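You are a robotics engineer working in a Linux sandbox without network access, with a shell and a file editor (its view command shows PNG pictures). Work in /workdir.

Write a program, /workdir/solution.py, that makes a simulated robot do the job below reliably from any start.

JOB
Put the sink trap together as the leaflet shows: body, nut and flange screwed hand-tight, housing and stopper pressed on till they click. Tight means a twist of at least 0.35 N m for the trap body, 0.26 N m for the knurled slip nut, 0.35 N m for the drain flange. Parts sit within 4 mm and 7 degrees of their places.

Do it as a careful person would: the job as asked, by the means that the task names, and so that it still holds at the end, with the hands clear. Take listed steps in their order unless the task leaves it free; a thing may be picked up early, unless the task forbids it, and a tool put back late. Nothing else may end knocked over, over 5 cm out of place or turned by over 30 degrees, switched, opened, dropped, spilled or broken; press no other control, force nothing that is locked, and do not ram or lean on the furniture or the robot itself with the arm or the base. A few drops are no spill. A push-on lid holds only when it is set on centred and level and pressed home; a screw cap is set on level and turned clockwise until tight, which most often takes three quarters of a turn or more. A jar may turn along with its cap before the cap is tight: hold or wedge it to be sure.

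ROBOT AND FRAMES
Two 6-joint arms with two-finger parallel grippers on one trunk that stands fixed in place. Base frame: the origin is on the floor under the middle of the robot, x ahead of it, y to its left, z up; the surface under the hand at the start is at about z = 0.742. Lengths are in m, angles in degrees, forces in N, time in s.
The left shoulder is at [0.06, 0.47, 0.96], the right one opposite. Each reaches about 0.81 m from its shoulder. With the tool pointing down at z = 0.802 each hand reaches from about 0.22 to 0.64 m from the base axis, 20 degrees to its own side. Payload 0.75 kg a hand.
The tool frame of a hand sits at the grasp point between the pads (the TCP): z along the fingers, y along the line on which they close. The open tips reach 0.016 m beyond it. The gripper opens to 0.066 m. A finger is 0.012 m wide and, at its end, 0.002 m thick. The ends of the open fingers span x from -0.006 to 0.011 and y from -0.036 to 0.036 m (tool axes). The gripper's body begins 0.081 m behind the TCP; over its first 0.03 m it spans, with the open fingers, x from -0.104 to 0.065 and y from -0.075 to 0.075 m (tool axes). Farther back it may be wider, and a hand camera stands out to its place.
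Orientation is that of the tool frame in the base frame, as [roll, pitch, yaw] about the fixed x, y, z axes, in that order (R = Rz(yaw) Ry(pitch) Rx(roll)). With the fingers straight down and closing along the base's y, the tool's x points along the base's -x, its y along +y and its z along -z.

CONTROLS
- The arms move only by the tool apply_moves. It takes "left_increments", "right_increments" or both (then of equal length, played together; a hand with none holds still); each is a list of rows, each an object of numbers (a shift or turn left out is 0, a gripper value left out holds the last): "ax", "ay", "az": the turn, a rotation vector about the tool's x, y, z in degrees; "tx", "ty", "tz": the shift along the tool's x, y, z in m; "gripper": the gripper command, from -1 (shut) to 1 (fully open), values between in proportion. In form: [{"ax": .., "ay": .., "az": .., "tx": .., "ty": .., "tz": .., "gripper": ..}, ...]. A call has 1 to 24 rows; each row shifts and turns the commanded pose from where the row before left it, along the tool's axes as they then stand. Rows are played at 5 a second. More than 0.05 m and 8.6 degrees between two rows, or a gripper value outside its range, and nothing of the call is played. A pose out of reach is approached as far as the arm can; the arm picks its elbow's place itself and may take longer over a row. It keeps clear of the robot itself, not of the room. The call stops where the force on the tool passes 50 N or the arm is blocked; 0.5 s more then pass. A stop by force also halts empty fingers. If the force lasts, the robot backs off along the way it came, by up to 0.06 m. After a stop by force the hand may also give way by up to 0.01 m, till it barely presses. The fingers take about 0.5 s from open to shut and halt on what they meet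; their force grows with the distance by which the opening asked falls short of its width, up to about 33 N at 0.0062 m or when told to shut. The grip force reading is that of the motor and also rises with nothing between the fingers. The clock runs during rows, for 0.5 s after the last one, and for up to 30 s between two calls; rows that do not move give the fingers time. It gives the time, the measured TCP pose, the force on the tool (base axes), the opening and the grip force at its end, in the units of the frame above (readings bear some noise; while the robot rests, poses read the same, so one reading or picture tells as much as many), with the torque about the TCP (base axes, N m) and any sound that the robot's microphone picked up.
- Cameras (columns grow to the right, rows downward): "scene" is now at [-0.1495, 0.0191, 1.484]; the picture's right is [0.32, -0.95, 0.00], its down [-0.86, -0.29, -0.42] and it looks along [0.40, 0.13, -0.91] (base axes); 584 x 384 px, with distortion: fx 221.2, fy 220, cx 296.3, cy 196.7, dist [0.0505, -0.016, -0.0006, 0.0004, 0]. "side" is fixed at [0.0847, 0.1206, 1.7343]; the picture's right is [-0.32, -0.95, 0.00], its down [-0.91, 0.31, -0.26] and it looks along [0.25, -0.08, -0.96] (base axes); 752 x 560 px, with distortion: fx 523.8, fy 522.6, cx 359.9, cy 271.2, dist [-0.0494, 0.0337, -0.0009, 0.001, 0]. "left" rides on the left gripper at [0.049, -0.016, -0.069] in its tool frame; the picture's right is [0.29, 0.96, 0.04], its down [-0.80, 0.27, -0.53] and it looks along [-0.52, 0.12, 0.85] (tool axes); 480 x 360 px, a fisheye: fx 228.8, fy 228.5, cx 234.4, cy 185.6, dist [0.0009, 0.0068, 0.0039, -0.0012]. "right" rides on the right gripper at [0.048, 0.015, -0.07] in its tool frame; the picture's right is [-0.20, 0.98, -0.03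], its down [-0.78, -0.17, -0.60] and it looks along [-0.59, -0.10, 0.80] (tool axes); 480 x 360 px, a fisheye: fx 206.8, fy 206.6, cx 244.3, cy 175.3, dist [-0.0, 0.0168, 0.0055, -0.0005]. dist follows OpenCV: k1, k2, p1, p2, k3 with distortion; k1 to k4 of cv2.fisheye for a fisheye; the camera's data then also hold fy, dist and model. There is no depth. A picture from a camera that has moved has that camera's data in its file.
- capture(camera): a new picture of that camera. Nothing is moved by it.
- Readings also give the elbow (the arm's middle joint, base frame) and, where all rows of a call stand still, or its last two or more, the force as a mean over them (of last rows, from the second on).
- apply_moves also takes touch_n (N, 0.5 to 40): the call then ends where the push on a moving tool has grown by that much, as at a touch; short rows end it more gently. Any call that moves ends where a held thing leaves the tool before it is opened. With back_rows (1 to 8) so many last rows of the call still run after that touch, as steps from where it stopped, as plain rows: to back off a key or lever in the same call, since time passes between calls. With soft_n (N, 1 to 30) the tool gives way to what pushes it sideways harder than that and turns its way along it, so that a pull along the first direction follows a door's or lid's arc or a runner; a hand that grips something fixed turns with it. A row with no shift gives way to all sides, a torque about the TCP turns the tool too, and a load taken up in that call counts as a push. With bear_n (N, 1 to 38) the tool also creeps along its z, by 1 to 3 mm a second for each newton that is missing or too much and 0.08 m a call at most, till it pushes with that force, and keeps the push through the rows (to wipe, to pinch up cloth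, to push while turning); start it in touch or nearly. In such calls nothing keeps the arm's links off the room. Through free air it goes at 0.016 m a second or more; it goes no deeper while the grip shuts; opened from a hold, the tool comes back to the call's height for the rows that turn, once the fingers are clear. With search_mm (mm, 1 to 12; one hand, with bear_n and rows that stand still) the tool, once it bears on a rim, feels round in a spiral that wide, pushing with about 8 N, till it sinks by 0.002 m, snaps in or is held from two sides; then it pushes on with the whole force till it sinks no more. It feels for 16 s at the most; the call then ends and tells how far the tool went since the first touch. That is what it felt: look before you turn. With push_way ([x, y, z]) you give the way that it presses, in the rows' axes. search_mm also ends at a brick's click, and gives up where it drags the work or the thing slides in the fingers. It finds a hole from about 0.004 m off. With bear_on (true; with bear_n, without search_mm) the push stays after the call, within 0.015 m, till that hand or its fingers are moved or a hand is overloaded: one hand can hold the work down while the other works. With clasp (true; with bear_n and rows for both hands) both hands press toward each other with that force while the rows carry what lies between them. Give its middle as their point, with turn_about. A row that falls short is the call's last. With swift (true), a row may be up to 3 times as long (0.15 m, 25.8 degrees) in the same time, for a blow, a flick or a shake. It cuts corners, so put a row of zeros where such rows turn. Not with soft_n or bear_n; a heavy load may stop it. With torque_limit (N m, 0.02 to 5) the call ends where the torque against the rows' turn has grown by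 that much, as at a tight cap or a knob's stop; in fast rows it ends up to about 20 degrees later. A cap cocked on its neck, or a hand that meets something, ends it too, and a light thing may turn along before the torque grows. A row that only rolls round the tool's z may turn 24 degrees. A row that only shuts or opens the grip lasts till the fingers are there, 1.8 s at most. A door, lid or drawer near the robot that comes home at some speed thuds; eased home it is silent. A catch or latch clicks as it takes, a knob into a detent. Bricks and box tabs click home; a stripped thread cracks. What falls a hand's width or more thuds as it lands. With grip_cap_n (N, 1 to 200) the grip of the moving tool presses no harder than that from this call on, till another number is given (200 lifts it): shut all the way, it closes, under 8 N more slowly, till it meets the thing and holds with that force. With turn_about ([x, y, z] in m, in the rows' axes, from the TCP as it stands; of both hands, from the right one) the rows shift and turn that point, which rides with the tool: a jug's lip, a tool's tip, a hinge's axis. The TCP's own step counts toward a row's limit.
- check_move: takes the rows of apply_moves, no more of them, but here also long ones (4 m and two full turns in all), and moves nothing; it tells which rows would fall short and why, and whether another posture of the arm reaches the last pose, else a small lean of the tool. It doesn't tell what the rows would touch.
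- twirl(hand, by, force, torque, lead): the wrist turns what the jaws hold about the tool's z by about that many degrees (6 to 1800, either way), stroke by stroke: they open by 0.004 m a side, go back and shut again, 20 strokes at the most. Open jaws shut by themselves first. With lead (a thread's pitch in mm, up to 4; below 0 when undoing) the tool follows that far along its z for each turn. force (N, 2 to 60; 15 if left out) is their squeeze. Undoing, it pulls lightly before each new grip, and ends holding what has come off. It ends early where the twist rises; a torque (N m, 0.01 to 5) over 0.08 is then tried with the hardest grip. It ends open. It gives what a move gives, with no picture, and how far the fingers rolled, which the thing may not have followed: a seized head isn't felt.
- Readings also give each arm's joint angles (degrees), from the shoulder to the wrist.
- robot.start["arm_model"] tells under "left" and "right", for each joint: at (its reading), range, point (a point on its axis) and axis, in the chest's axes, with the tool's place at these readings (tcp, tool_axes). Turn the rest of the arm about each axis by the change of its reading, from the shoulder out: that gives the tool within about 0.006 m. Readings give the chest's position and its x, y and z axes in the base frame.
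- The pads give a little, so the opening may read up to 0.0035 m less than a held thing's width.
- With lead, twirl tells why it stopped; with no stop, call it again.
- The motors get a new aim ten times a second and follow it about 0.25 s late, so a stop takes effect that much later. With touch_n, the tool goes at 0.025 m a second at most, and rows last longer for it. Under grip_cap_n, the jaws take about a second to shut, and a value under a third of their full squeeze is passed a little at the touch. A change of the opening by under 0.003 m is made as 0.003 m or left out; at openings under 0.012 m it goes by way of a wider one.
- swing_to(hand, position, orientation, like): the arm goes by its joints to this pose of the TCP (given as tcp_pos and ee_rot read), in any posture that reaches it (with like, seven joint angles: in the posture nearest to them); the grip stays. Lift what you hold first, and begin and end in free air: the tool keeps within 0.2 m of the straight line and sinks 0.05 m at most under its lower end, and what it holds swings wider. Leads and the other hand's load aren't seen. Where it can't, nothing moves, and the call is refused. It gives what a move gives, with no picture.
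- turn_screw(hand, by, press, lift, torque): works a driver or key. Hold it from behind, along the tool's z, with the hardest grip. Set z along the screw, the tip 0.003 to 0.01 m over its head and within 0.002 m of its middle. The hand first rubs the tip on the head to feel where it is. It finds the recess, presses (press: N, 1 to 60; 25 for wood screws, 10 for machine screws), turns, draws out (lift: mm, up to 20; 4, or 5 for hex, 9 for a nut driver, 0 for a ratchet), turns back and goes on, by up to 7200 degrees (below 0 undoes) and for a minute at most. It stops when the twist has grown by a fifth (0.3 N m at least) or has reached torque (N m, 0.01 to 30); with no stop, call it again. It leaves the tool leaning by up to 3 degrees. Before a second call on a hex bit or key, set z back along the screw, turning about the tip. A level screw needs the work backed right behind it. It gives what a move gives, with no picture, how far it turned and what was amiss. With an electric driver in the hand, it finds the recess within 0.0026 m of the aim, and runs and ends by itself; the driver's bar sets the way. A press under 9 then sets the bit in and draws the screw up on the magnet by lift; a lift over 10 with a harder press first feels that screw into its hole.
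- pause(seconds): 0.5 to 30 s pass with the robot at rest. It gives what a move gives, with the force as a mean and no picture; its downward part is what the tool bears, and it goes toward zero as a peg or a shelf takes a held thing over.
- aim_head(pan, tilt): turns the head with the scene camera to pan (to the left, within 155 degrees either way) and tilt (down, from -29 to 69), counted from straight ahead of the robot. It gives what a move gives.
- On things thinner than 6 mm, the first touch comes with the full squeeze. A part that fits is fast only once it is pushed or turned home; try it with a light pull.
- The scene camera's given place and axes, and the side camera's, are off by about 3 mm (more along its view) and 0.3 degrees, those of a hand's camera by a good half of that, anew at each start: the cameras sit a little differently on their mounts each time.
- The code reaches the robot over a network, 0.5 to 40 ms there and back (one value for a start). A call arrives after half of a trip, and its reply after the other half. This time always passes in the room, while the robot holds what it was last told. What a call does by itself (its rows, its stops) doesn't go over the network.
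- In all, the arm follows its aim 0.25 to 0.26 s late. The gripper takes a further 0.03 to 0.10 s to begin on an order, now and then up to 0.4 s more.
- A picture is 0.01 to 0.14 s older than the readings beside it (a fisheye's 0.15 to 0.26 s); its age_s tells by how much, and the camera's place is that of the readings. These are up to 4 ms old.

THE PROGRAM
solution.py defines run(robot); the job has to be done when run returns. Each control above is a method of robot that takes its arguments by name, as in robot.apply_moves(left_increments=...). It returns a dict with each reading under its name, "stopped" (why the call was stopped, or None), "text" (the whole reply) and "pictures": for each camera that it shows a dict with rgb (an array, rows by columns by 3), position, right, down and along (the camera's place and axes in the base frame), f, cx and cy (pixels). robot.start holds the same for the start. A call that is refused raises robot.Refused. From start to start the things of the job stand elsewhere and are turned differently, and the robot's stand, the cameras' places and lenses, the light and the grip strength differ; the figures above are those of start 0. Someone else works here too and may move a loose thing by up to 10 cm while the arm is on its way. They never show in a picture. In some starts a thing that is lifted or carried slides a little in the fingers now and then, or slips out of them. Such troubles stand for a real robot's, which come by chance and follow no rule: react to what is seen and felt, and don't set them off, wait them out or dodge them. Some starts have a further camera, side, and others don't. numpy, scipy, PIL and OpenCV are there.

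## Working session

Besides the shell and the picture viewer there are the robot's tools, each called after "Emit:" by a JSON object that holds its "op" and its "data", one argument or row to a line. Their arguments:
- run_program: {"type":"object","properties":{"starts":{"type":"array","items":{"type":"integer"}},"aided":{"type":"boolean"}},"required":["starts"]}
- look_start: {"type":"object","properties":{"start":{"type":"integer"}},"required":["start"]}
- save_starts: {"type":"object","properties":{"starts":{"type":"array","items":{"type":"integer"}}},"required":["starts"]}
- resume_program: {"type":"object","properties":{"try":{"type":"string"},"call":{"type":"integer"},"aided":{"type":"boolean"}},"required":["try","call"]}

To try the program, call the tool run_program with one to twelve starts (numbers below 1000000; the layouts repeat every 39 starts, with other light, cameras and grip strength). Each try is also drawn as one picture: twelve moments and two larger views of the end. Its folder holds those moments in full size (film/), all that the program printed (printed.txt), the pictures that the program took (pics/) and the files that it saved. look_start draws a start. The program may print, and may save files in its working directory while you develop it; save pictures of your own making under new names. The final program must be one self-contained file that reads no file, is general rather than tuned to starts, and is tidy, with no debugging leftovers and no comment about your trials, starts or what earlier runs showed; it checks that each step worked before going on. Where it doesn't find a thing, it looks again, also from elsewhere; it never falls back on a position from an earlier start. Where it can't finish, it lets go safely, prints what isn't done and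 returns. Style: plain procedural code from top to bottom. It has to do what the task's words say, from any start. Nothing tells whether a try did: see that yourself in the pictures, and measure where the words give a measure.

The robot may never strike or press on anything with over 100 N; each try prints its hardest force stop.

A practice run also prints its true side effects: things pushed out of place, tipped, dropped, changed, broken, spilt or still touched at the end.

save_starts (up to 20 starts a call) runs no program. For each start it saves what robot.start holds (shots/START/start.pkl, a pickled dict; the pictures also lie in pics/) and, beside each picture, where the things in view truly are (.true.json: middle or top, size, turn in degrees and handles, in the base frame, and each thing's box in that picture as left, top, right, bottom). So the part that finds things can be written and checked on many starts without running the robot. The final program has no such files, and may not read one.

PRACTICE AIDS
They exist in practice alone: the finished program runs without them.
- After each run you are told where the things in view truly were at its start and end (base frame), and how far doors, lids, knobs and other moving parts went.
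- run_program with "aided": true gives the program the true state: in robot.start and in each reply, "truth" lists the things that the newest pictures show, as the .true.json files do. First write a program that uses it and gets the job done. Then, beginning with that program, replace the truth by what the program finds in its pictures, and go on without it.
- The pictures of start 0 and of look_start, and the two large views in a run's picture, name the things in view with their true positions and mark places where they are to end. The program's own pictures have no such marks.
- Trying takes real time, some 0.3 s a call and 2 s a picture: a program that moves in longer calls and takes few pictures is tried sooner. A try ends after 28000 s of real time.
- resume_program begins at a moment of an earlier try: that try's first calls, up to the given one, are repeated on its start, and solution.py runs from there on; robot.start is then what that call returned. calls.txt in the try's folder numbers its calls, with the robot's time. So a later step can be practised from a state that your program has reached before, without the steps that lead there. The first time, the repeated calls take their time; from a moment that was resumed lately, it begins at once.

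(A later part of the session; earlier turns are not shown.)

```bash
cd /workdir && wc -l src/*.py dev/*.py && cat src/00_head.py src/10_math.py src/20_arm.py
```

```text
    13 src/00_head.py
    73 src/10_math.py
   199 src/20_arm.py
    50 src/30_cam.py
   152 src/35_calib.py
   219 src/40_parts.py
    42 src/50_survey.py
   197 src/55_find.py
   167 src/60_moves.py
   110 src/70_look.py
   181 src/75_grasp.py
   312 src/80_build.py
    54 src/90_run.py
    36 dev/ba.py
    38 dev/cam.py
    21 dev/cmds.py
     4 dev/ed.py
    86 dev/harn.py
    85 dev/harness.py
    54 dev/kin0.py
  1769 dev/lib.py
    27 dev/logger.py
    18 dev/looks.py
    41 dev/mock.py
    13 dev/mont.py
    54 dev/off.py
    14 dev/plot.py
  4029 total
"""Put the sink trap together with two soft arms and the cameras on their hands."""
from types import SimpleNamespace as Record

import cv2
import numpy as np
from scipy import sparse
from scipy.sparse.csgraph import connected_components
from scipy.spatial import ConvexHull, KDTree
from scipy.spatial.transform import Rotation

MM = 0.001
DEG = np.pi / 180
UP = np.array([0.0, 0.0, 1.0])


# ---------------------------------------------------------------- poses

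def unit(v):
    v = np.asarray(v, float)
    return v / (np.linalg.norm(v, axis=-1, keepdims=True) + 1e-12)


def length(v):
    return np.linalg.norm(v, axis=-1)


def turn(vector):
    return Rotation.from_rotvec(vector).as_matrix()


def turn_vector(matrix):
    return Rotation.from_matrix(matrix).as_rotvec()


def about(axis, angle):
    """Rotation about x (0), y (1) or z (2)."""
    i, j = (axis + 1) % 3, (axis + 2) % 3
    matrix = np.eye(3)
    matrix[i, i] = matrix[j, j] = np.cos(angle)
    matrix[j, i] = np.sin(angle)
    matrix[i, j] = -matrix[j, i]
    return matrix


def angle_between(a, b):
    return np.arctan2(length(np.cross(a, b)), np.dot(a, b))


def turn_onto(a, b):
    """The shortest rotation that takes direction a to direction b."""
    return turn(unit(np.cross(a, b)) * angle_between(a, b))


def wrap(angle):
    return (angle + np.pi) % (2 * np.pi) - np.pi


def heading(angle):
    return np.array([np.cos(angle), np.sin(angle), 0.0])


def pose(rotation, position):
    matrix = np.eye(4)
    matrix[:3, :3], matrix[:3, 3] = rotation, position
    return matrix


def inverse(frame):
    return pose(frame[:3, :3].T, -frame[:3, :3].T @ frame[:3, 3])


def apply(frame, points):
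    return np.asarray(points) @ frame[:3, :3].T + frame[:3, 3]


def shifted(frame, shift):
    return pose(frame[:3, :3], frame[:3, 3] + shift)


def swung(frame, rotation, centre):
    """The frame after a rotation about a point."""
    return pose(rotation, centre - rotation @ centre) @ frame


def cross_matrix(v):
    return np.cross(np.eye(3), v[..., None, :])


# ---------------------------------------------------------------- arms

TOOL_IN_LINK = np.array([[0.0, 0, 1], [0, 1, 0], [-1, 0, 0]])
OPEN = 66 * MM
STIFFNESS = np.array([43, 200, 200, 78, 37, 10.4])


def make_arm(start, name):
    """Link lengths from the robot's own model; joint angles are counted right-handed on both arms."""
    model = start["arm_model"][name]
    point = np.array(model["point"])
    upper = point[3] - point[1]
    mirror = np.sign(model["axis"][0][2])
    return Record(
        name=name, shoulder=point[1] + start["chest position"], upper=length(upper),
        crank=angle_between(UP, upper) - model["at"][1] * DEG, fore=length(point[5] - point[3]),
        hand=length(model["tcp"] - point[5]), sign=np.array([mirror, 1, 1, mirror, 1, mirror]),
        limits=np.delete(model["range"], 2, 0) * DEG, mount=None, lens=None, errors=np.zeros(15),
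        read=None, aim=None, gap=OPEN, force=None, moment=None, holds=None,
        side=np.zeros(6), bias=np.zeros(6), play=np.zeros(6))


def chain(arm, q):
    """Tool pose, joint axes and points on them, for true joint angles."""
    waist = about(2, q[0])
    elbow = arm.shoulder + arm.upper * (waist @ about(1, q[1] + arm.crank))[:, 2]
    fore = waist @ about(1, q[1] + q[2] - np.pi / 2) @ about(0, q[3])
    wrist = elbow + arm.fore * fore[:, 0]
    link = fore @ about(1, q[4]) @ about(0, q[5])
    axes = np.array([UP, waist[:, 1], waist[:, 1], fore[:, 0], fore[:, 1], link[:, 0]])
    points = np.array([arm.shoulder, arm.shoulder, elbow, wrist, wrist, wrist])
    return pose(link @ TOOL_IN_LINK, wrist + arm.hand * link[:, 0]), axes, points


def jacobian(arm, q, point):
    """Shift of a point that rides on the tool, and the tool's turn, for each joint."""
    _, axes, points = chain(arm, q)
    return np.vstack([np.cross(axes, point - points).T, axes.T])


def solve(arm, tool, near=None, margin=True):
    """True joint angles for a tool pose, or None where the arm can't take it with room to spare."""
    reach = tool[:3, 3] - arm.hand * tool[:3, 2] - arm.shoulder
    span = length(reach)
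    if not 0.15 < span < arm.upper + arm.fore - 0.008 * margin:
        return None
    waist = np.arctan2(reach[1], reach[0])
    slope = np.arccos(reach[2] / span)
    upper = slope - np.arccos((arm.upper ** 2 + span ** 2 - arm.fore ** 2) / (2 * arm.upper * span))
    fore = slope + np.arccos((arm.fore ** 2 + span ** 2 - arm.upper ** 2) / (2 * arm.fore * span))
    wrist = (about(2, waist) @ about(1, fore - np.pi / 2)).T @ tool[:3, :3] @ TOOL_IN_LINK.T
    options = []
    for flip in (1, -1):
        q = np.array([waist, upper - arm.crank, fore - upper + arm.crank,
                      np.arctan2(flip * wrist[1, 0], -flip * wrist[2, 0]),
                      flip * np.arccos(np.clip(wrist[0, 0], -1, 1)),
                      np.arctan2(flip * wrist[0, 1], flip * wrist[0, 2])])
        options.append((abs(q[3] - (0 if near is None else near[3])), flip, q))
    q = min(options)[2]
    motor = q - arm.errors[:6]
    inside = np.all((motor > arm.limits[:, 0] + 3 * DEG) & (motor < arm.limits[:, 1] - 3 * DEG))
    return q if inside or not margin else None


def levers(arm, q):
    """How far the arm's weight hangs out from the shoulder, the elbow and the wrist."""
    hand = arm.hand * (np.sin(q[1] + q[2]) * np.cos(q[4]) + np.cos(q[1] + q[2]) * np.sin(q[4]) * np.cos(q[3]))
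    fore = arm.fore * np.sin(q[1] + q[2]) + 0.35 * hand
    return np.array([0, 1.6 * arm.upper * np.sin(q[1] + arm.crank) + fore, fore, 0, hand, 0])


def joint_errors(arm, q):
    """Matrix from the joints' zero errors and the links' bending to true minus read angles."""
    return np.hstack([np.eye(6), np.diag(levers(arm, q))[:, [1, 2, 4]]])


def true_angles(arm, read=None):
    read = arm.read if read is None else read
    return read + joint_errors(arm, read) @ arm.errors[:9]


def tool_pose(arm, read=None):
    return chain(arm, true_angles(arm, read))[0]


def read_pose(reply, name):
    return pose(Rotation.from_euler("xyz", reply[name + "_ee_rot"], degrees=True).as_matrix(),
                reply[name + "_tcp_pos"])


def take_readings(job, reply):
    """Keep what a reply tells. The tool's position sharpens the coarser joint readings."""
    job.reply = reply
    job.heard += str(reply.get("heard") or "")
    for arm in job.arms:
        q = np.delete(reply[arm.name + "_joint angles"], 2) * DEG * arm.sign
        tool, told = chain(arm, q)[0], read_pose(reply, arm.name)
        weight = np.repeat([15.0, 1.0], 3)
        miss = np.r_[told[:3, 3] - tool[:3, 3], turn_vector(told[:3, :3] @ tool[:3, :3].T)] * weight
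        slope = jacobian(arm, q, tool[:3, 3]) * weight[:, None]
        arm.read = q + np.linalg.solve(slope.T @ slope + np.eye(6), slope.T @ miss)
        arm.gap = reply[arm.name + "_finger_gap"]
        arm.force = np.array(reply.get(arm.name + "_mean force", reply[arm.name + "_wrist_force"]))
        arm.moment = np.array(reply[arm.name + "_moment"])
    return reply


def friction(arm, q):
    """How far a motor's aim gets ahead before the joint moves."""
    return (np.array([0.12, 0, 0.3, 0.1, 0.12, 0.2]) + levers(arm, q) * [0, 1.3, 0, 0, 0, 0]) * DEG + arm.play


def lead(arm, q):
    """How far the motors' aim must lie beyond the true angles q, against sag and friction."""
    sag = levers(arm, q) * [0, 1.8, 1.8, 0, 1.0, 0] * DEG
    return arm.side * friction(arm, q) - sag + arm.bias - joint_errors(arm, q) @ arm.errors[:9]


def rows_between(arm, first, last):
    """Rows that take the commanded pose from one set of motor aims to the next."""
    step = inverse(chain(arm, first)[0]) @ chain(arm, last)[0]
    spin = turn_vector(step[:3, :3]) / DEG
    if length(step[:3, 3]) > 0.048 or length(spin) > 8.5:
        middle = (first + last) / 2
        return rows_between(arm, first, middle) + rows_between(arm, middle, last)
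    return [dict(zip(("tx", "ty", "tz", "ax", "ay", "az"), np.r_[step[:3, 3], spin].tolist()))]


def learn_lag(arm, goal):
    """Adapt the sag and friction figures to where a free move has ended."""
    miss = np.clip(goal - true_angles(arm), -DEG, DEG) * (abs(arm.side) > 0.99)
    arm.bias += 0.4 * miss
    arm.play = np.clip(arm.play + 0.15 * miss * arm.side, -0.1 * DEG * np.array([1, 4, 3, 1, 1, 1]), 0.6 * DEG)


def play(job, arm, rows):
    """Play rows. A stop leaves the motors' aim where the arm has got to."""
    for k in range(0, len(rows), 24):
        reply = take_readings(job, job.robot.apply_moves(**{arm.name + "_increments": rows[k:k + 24]}))
        if reply["stopped"] or "out of reach" in reply["text"]:
            arm.aim = arm.read
            raise RuntimeError("the %s arm was stopped: %s" % (arm.name, reply["stopped"] or "out of reach"))


def drive(job, arm, aims, rest=0):
    """Take the motors through a list of aims."""
    rows = [row for one, two in zip([arm.aim] + aims, aims) for row in rows_between(arm, one, two)]
    play(job, arm, rows + [{"tz": 0.0}] * rest)
    arm.aim = aims[-1]


def roll(job, arm, angle, pace):
    """Turn the hand about its own axis, by at most pace a row."""
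    count = int(abs(angle) / pace) + 1
    play(job, arm, [{"az": float(angle / DEG / count)}] * count)
    arm.aim = arm.aim + angle * np.eye(6)[5]


def follow(job, arm, path, free=True):
    """Run through true joint angles, one a row."""
    aims, before = [], true_angles(arm)
    for q in path:
        arm.side = np.clip(arm.side + (q - before) / (0.08 * DEG), -1, 1)
        aims.append(q + lead(arm, q))
        before = q
    drive(job, arm, aims, rest=1)
    if free:
        learn_lag(arm, before)


def creep(job, arm, point, ahead, aside):
    """Move a point that rides on the tool ahead, and aside as far as neither shoulder nor elbow has to turn
    back. The commanded orientation stays as it is, since small turns are carried out in jerks."""
    q = true_angles(arm)
    slope = jacobian(arm, q, point)
    if abs(aside @ unit(slope[:3, 0])) > 0.15 * MM:
        side = np.sign(aside @ slope[:3, 0])
        aside = aside + 0.8 * (side - arm.side[0]) * friction(arm, q)[0] * slope[:3, 0]
        arm.side[0] = side
    along, across = np.linalg.solve(slope, np.c_[np.r_[ahead, 0, 0, 0], np.r_[aside, 0, 0, 0]]).T
    across[[1, 2, 4]] /= max(1, *(-across * arm.side / np.maximum(along * arm.side, 1e-9))[1:3])
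    drive(job, arm, [solve(arm, shifted(chain(arm, arm.aim)[0], slope[:3] @ (along + across)), arm.aim, margin=False)])


def swing(job, arm, q):
    """Go to joint angles by the robot's own joint move; this also makes the motors' aim known."""
    arm.side = np.clip(arm.side + (q - true_angles(arm)) / (0.08 * DEG), -1, 1)
    aim = q + lead(arm, q)
    tool = chain(arm, aim)[0]
    take_readings(job, job.robot.swing_to(
        hand=arm.name, position=tool[:3, 3].tolist(), like=np.insert(aim * arm.sign / DEG, 2, 0).tolist(),
        orientation=Rotation.from_matrix(tool[:3, :3]).as_euler("xyz", degrees=True).tolist()))
    arm.aim = aim


def set_fingers(job, arm, gap):
    play(job, arm, [{"gripper": float(np.clip(2 * gap / OPEN - 1, -1, 1))}])
```

```bash
cd /workdir && cat src/80_build.py src/90_run.py
```

```text
# ---------------------------------------------------------------- putting the trap together

# The leaflet's steps: the part that each one goes on, and the height of its underside above the cup's,
# in mm at the nominal size, when it is just set on and when it is home.
STEPS = dict(
    strainer=Record(on="cup", rest=7.7, home=7.7), gasket=Record(on="cup", rest=39.7, home=39.7),
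    body=Record(on="cup", rest=49.2, home=42.6, twist=0.35), pipe=Record(on="body", rest=67.2, home=67.2),
    washer=Record(on="pipe", rest=98.8, home=98.8), nut=Record(on="pipe", rest=96.8, home=90.9, twist=0.26),
    housing=Record(on="pipe", rest=128.8, home=127.8), seal=Record(on="housing", rest=160.8, home=160.8),
    flange=Record(on="housing", rest=159.6, home=153.6, twist=0.35),
    stopper=Record(on="flange", rest=161.9, home=160.9))
STROKE = 155 * DEG
PITCH = 2.0
# A thread takes about three turns; more or less, depending on where it catches.
SHORTEST_THREAD = 740 * DEG
LONGEST_THREAD = 1100 * DEG


def top_of_trap(job):
    return max((top_of(job, job.parts[name]) for name in job.built), key=lambda top: top[2])


def put_at(job, part, height):
    part.frame = pose(np.eye(3), on_axis(job, height))


def clear_trap(job, arm):
    rise(job, arm, max(top_of_trap(job)[2] - apply(tool_pose(arm), TIP)[2], 0) + 24 * MM)


def entry_pose(job, arm, yaw, nudge):
    """Tool pose that has the held part just over the rim that it goes on. A ring dips its free side over
    the rim, since the finger inside it can go no deeper."""
    part = arm.holds
    rim = top_of(job, job.parts[STEPS[part.name].on]) + nudge
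    if part.name not in RINGS:
        return carry_pose(arm, pose(np.eye(3), rim + 3 * MM * UP), yaw)
    free_side = np.sign(part.frame[1, 3]) * leaning(yaw, 0)[:, 1]
    tool = carry_pose(arm, pose(turn_onto(UP, UP + 0.14 * free_side), rim + 0.5 * MM * free_side), yaw)
    lowest = apply(tool, TIP)[2] - 4.5 * MM * abs(tool[2, 0])
    return shifted(tool, (rim[2] - lowest + 10 * MM) * UP)


def set_on(job, part):
    """Bring a part to the trap and lower it until it rests; try again a little aside if it lands on the rim."""
    step = STEPS[part.name]
    base = job.parts[step.on]
    grasp = best_grasp(job, part, part.frame, pose(np.eye(3), top_of(job, base)))
    arm, job.heard = grasp.arm, ""
    take(job, part, grasp)
    depth = 10 * MM if part.name in RINGS else top_of(job, base)[2] - on_axis(job, step.rest)[2] + 3 * MM
    for x, y in ((0, 0), (0, 0), (1, 0), (-1, 0), (0, 1), (0, -1)):
        nudge = about(2, grasp.then) @ [x, y, 0] * 1.5 * MM
        shots = two_views(job, arm, [base])
        check_load(job, arm, shots)
        check_trap(job, shots, base)
        entry = entry_pose(job, arm, grasp.then, nudge)
        travel(job, arm, shifted(entry, run_up(arm, entry)))
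        for _ in range(3):
            line_up(job, arm, entry)
            check_load(job, arm, [snap(job, arm)])
            entry = entry_pose(job, arm, grasp.then, nudge)
            if length(miss_of(arm, entry)[:2]) < 1.4 * MM:
                break
        left = feed(job, arm, shifted(entry, -(depth + 2 * MM) * UP), 1.5 if part.name in RINGS else 4) - 2 * MM
        trace(job, arm, "rests", left / MM)
        if left < (1.8 if part.name == "body" else 4) * MM:
            let_go(job, arm)
            put_at(job, part, step.rest)
            part.heading, part.turned = grasp.then, 0.0
            job.built.append(part.name)
            return clear_trap(job, arm)
        straight(job, arm, shifted(entry, 22 * MM * UP))
    raise RuntimeError("the %s doesn't go on the %s" % (part.name, base.name))


def upright_pose(arm, point, angle, off=0.0):
    """The hand straight above a point, with its wrist rolled to an angle and the fingertips at the point."""
    rotation = leaning(outward(arm, point) - angle - arm.errors[5], 0)
    return pose(rotation, point - rotation @ [off, 0, TIP[2]])


def look_down(job, part, high=0.2 * MM):
    """Hover over the trap and look at it from both sides of the hand's axis."""
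    arm = job.worker
    set_fingers(job, arm, OPEN)
    above = upright_pose(arm, top_of_trap(job) + 2 * MM * UP, np.pi - STROKE)
    travel(job, arm, shifted(above, run_up(arm, above)))
    shots = [snap(job, arm)]
    roll(job, arm, -np.pi, 23 * DEG)
    shots.append(snap(job, arm))
    check_trap(job, shots, part, high)
    return shots


def roll_across(job, direction):
    """Roll the hovering hand forward, no more than needed, until its fingers stand on both sides of a heading."""
    angle = (outward(job.worker, top_of_trap(job)) - direction + STROKE) % np.pi
    roll(job, job.worker, angle, 23 * DEG)
    return angle - STROKE


def reach_down(job, height, gap, off=0.0, angle=-STROKE):
    """Lower the fingertips along the trap to a height or a touch; returns the height that they are at."""
    arm = job.worker
    set_fingers(job, arm, gap)
    line_up(job, arm, upright_pose(arm, top_of_trap(job) + 2 * MM * UP, angle, off), 1.3 * MM)
    feed(job, arm, upright_pose(arm, on_axis(job, height), angle, off))
    trace(job, arm, "reached", height)
    return height_of(job, apply(tool_pose(arm), TIP))


def bear(job, arm, force):
    """Press straight down from where the hand is, with no push to the side."""
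    q = true_angles(arm)
    arm.side = np.eye(6)[1] * (force > 0)
    aim = q + lead(arm, q) + pressing(arm, q, force)
    drive(job, arm, [(arm.aim + aim) / 2, aim], rest=2)
    trace(job, arm, "bear", force)


def seat_ring(job, ring):
    """Push a ring down its neck with both fingertips until it is felt in its seat. A cocked ring gives way
    only at its high side, which is most often where the fingers held it."""
    arm, step = job.worker, STEPS[ring.name]
    neck = job.parts[step.on]
    top = step.home + SHAPES[ring.name][0][3]
    gap = (neck.shape[-1, 1] + ring.shape[0, 1]) * job.scale - 1 * MM
    for aside in np.array([0, 60, 120, 30, 90, 150]) * DEG:
        look_down(job, neck)
        felt = reach_down(job, top - 4, gap, TIP[0], roll_across(job, ring.heading - aside))
        trace(job, arm, "ring felt", felt - top)
        clear_trap(job, arm)
        if abs(felt - top) < 2:
            return
    raise RuntimeError("the %s isn't felt in its seat" % ring.name)


def press_home(job, part):
    """Press on the housing's shoulder or the stopper's cap, harder and harder, until it clicks."""
    arm, step = job.worker, STEPS[part.name]
    look_down(job, part)
    if part.name == "housing":
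        face, gap = step.rest + SHAPES["housing"][1][3], 2 * part.shape[-1, 1] * job.scale + 4 * MM
    else:
        face, gap = step.rest + SHAPES["stopper"][1][3], 14 * MM
    if abs(reach_down(job, face - 5, gap, TIP[0]) - face) > 3.5:
        raise RuntimeError("the %s isn't felt on the trap" % part.name)
    if part.name == "housing":
        set_fingers(job, arm, 0)
    for force in range(4, 44, 3):
        bear(job, arm, force)
        if arm.force[2] > 41 or "snap" in job.heard and force > 8:
            break
    bear(job, arm, 0)
    set_fingers(job, arm, gap + 6 * MM)
    clear_trap(job, arm)
    if "snap" not in job.heard:
        raise RuntimeError("the %s didn't click" % part.name)
    put_at(job, part, step.home)


def hold_pose(job, arm, part, back):
    """The hand round the cup or the housing from the side; at the housing it tips up to keep under the other one."""
    height, lean = dict(cup=(17, 90), housing=(21, 100))[part.name]
    point = apply(part.frame, height * MM * job.scale * UP)
    rotation = leaning(outward(arm, point), lean * DEG)
    return pose(rotation, point - rotation @ [4 * MM, 0, 10 * MM] - back * heading(outward(arm, point)))


def come_beside(job, arm, part, lift=0.0):
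    set_fingers(job, arm, OPEN)
    travel(job, arm, shifted(hold_pose(job, arm, part, 130 * MM), (lift + 25 * MM) * UP))


def hold(job, arm, part):
    """Take hold of a part of the trap from the side, so that it can't turn along."""
    shots = []
    for back in (80 * MM, 45 * MM):
        straight(job, arm, hold_pose(job, arm, part, back), free=True)
        shots.insert(0, snap(job, arm))
    check_trap(job, shots, part, 2 * MM)
    if feed(job, arm, hold_pose(job, arm, part, 0), 4, heading(outward(arm, top_of_trap(job)))) > 3 * MM:
        raise RuntimeError("the fingers didn't get round the %s" % part.name)
    shut_on(job, arm, part)
    bear(job, arm, 0)


def withdraw(job, arm):
    """Open a level hand and draw it back from the trap."""
    tool = tool_pose(arm)
    way = 140 * MM - length((on_axis(job, 0) - tool[:3, 3])[:2])
    if tool[2, 2] > -0.3 and way > 20 * MM:
        set_fingers(job, arm, OPEN)
        straight(job, arm, shifted(tool_pose(arm), -way * unit(tool[:3, 2] * [1, 1, 0])))


def grip_from_above(job, part, level, angle=-STROKE):
    height = height_of(job, part.frame[:3, 3]) + level
    if reach_down(job, height, grip_opening(job, part, level), angle=angle) > height + 4:
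        raise RuntimeError("the fingers didn't get round the %s" % part.name)
    shut_on(job, job.worker, part, level)


def turn_by(job, part, angle, pace):
    """Turn the gripped part clockwise; returns the twist that is then felt."""
    arm = job.worker
    roll(job, arm, angle, pace)
    part.turned += angle
    put_at(job, part, max(height_of(job, part.frame[:3, 3]) - PITCH * angle / (2 * np.pi), STEPS[part.name].home))
    trace(job, arm, "turn", part.turned / DEG, arm.read[5] / DEG, (arm.aim - arm.read)[5] / DEG, other_arm(job, arm).moment[2], tool_pose(arm)[:2, 3] / MM)
    return arm.moment[2]


def run_down(job, part, force, until=np.inf):
    """Turn quickly, pressing lightly, to the end of the stroke or until the twist rises or the hand wanders."""
    arm, start = job.worker, tool_pose(job.worker)
    bear(job, arm, force)
    while arm.read[5] < STROKE - 5 * DEG and part.turned < until:
        twist = turn_by(job, part, min(45 * DEG, STROKE - arm.read[5]), 16 * DEG)
        if twist > 0.25 or length((tool_pose(arm) - start)[:2, 3]) > 9 * MM:
            break
    bear(job, arm, 0)


def tighten(job, part):
    """Turn in small steps, to the end of the stroke or until the twist stays well over the one asked for
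    or the pads slip. Tells whether the part is tight."""
    arm, twists, wanted = job.worker, np.zeros(2), STEPS[part.name].twist
    while arm.read[5] < STROKE and twists[-2:].min() < wanted + 0.18 and (twists > 0.25).sum() < 9:
        step = 6 if twists[-1] < 0.2 else 2 if twists[-1] < wanted + 0.18 else 0.5
        twists = np.r_[twists, turn_by(job, part, step * DEG, 7 * DEG)]
    bear(job, arm, 0)
    return np.convolve(twists, [0.5, 0.5]).max() > wanted + 0.1


def tighten_in_air(job, part, level, angle):
    """Lift the trap by the part, high enough for the other hand to hold the cup, tighten the part,
    and stand the trap back on the board."""
    arm, helper, cup = job.worker, other_arm(job, job.worker), job.parts["cup"]
    for lift in np.arange(65, 150, 10) * MM:
        if all(clearance(job, helper, shifted(hold_pose(job, helper, cup, back), lift * UP), OPEN, job.built) > 12 * MM
               for back in np.arange(0, 140, 10) * MM):
            break
    come_beside(job, helper, cup, lift)
    grip_from_above(job, part, level, angle)
    built, start = [job.parts[name] for name in job.built], tool_pose(arm)
    frames = [each.frame for each in built]
    try:
        rise(job, arm, lift)
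        move_parts(built, tool_pose(arm) @ inverse(start))
        hold(job, helper, cup)
        return tighten(job, part)
    finally:
        for each, frame in zip(built, frames):
            each.frame = frame
        withdraw(job, helper)
        if grips(job, arm, part, level):
            down = upright_pose(arm, apply(start, TIP * UP), arm.read[5])
            line_up(job, arm, shifted(down, 4 * MM * UP), 4 * MM)
            feed(job, arm, shifted(down, -8 * MM * UP), 3)


def screw(job, part):
    """Turn a part clockwise, stroke by stroke, until it is tight. The housing turns freely on the pipe,
    so the other hand holds it all along against the flange."""
    arm, helper, step, tight = job.worker, other_arm(job, job.worker), STEPS[part.name], False
    if part.name == "flange":
        park(job, arm)
        come_beside(job, helper, job.parts["housing"])
        hold(job, helper, job.parts["housing"])
    shots = look_down(job, part, 1.5 * MM)
    for _ in range(8):
        if part.name == "flange":
            grip_from_above(job, part, GRIP_AT["flange"])
            run_down(job, part, 3, SHORTEST_THREAD)
            tight = part.turned >= SHORTEST_THREAD and tighten(job, part)
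        elif part.turned < LONGEST_THREAD or height_of(job, part.frame[:3, 3]) > step.rest - 3:
            grip_from_above(job, part, GRIP_AT[part.name])
            run_down(job, part, 8)
        elif part.name == "body":
            tight = tighten_in_air(job, part, 22, roll_across(job, outlet_heading(job, shots)))
        else:
            tight = tighten_in_air(job, part, GRIP_AT["nut"], -STROKE)
        set_fingers(job, arm, arm.gap + 16 * MM)
        centre_trap(job, tool_pose(arm)[:3, 3])
        clear_trap(job, arm)
        shots = look_down(job, part, 1.5 * MM)
        if tight:
            break
    withdraw(job, helper)
    park(job, helper)
    if not tight or height_of(job, part.frame[:3, 3]) > step.home + 2.5:
        raise RuntimeError("the %s isn't screwed home" % part.name)


FINISH = dict(gasket=seat_ring, body=screw, washer=seat_ring, nut=screw, housing=press_home, seal=seat_ring,
              flange=screw, stopper=press_home)


def add_part(job, part):
    if part.name not in job.built:
        stand_up(job, part)
        if part.name == "cup":
            move_cup(job)
        else:
            set_on(job, part)
    if part.name in FINISH:
        park(job, other_arm(job, job.worker))
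        FINISH[part.name](job, part)


# ---------------------------------------------------------------- the job

def stand_back(job):
    """From wherever a step has ended: let go of the trap, put back what a hand carries, and take both hands clear."""
    for arm in sorted(job.arms, key=lambda arm: -tool_pose(arm)[2, 2]):
        if arm.holds and grips(job, arm, arm.holds):
            rise(job, arm, 20 * MM)
            set_down(job, arm, arm.came_from)
        elif arm.holds:
            let_go(job, arm)
        withdraw(job, arm)
        set_fingers(job, arm, arm.gap + 12 * MM)
        rise(job, arm, 20 * MM)
        park(job, arm)
        swing(job, arm, PARKED)


def attempt(job, name, *steps):
    """Take steps until one goes wrong; tells whether all of them worked."""
    try:
        for step, *things in steps:
            step(job, *things)
    except (RuntimeError, job.robot.Refused) as trouble:
        print("%s: %s" % (name, trouble))
        trace_trouble(job, trouble)
        return False
    return True


def run(robot):
    job = Record(robot=robot, arms=[make_arm(robot.start, name) for name in ("left", "right")], heard="", built=[])
    take_readings(job, robot.start)
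    if not any(attempt(job, "looking round", [find_everything]) for _ in range(2)):
        print("Not done: the parts weren't all found, so nothing is put together.")
        return
    build_all(job, list(SHAPES))


def build_all(job, left):
    while left:
        part = job.parts[left[0]]
        if not (attempt(job, part.name, [add_part, part]) or any(
                attempt(job, part.name, [stand_back], [look_again, part], [add_part, part]) for _ in range(RETRIES))):
            break
        left.pop(0)
        trace_done(job, part)
    if not attempt(job, "standing back", [stand_back]):
        attempt(job, "letting go", *[[set_fingers, arm, OPEN] for arm in job.arms], [stand_back])
    print("Not done: %s." % ", ".join(left) if left else "The trap is put together.")


RETRIES = 3
```

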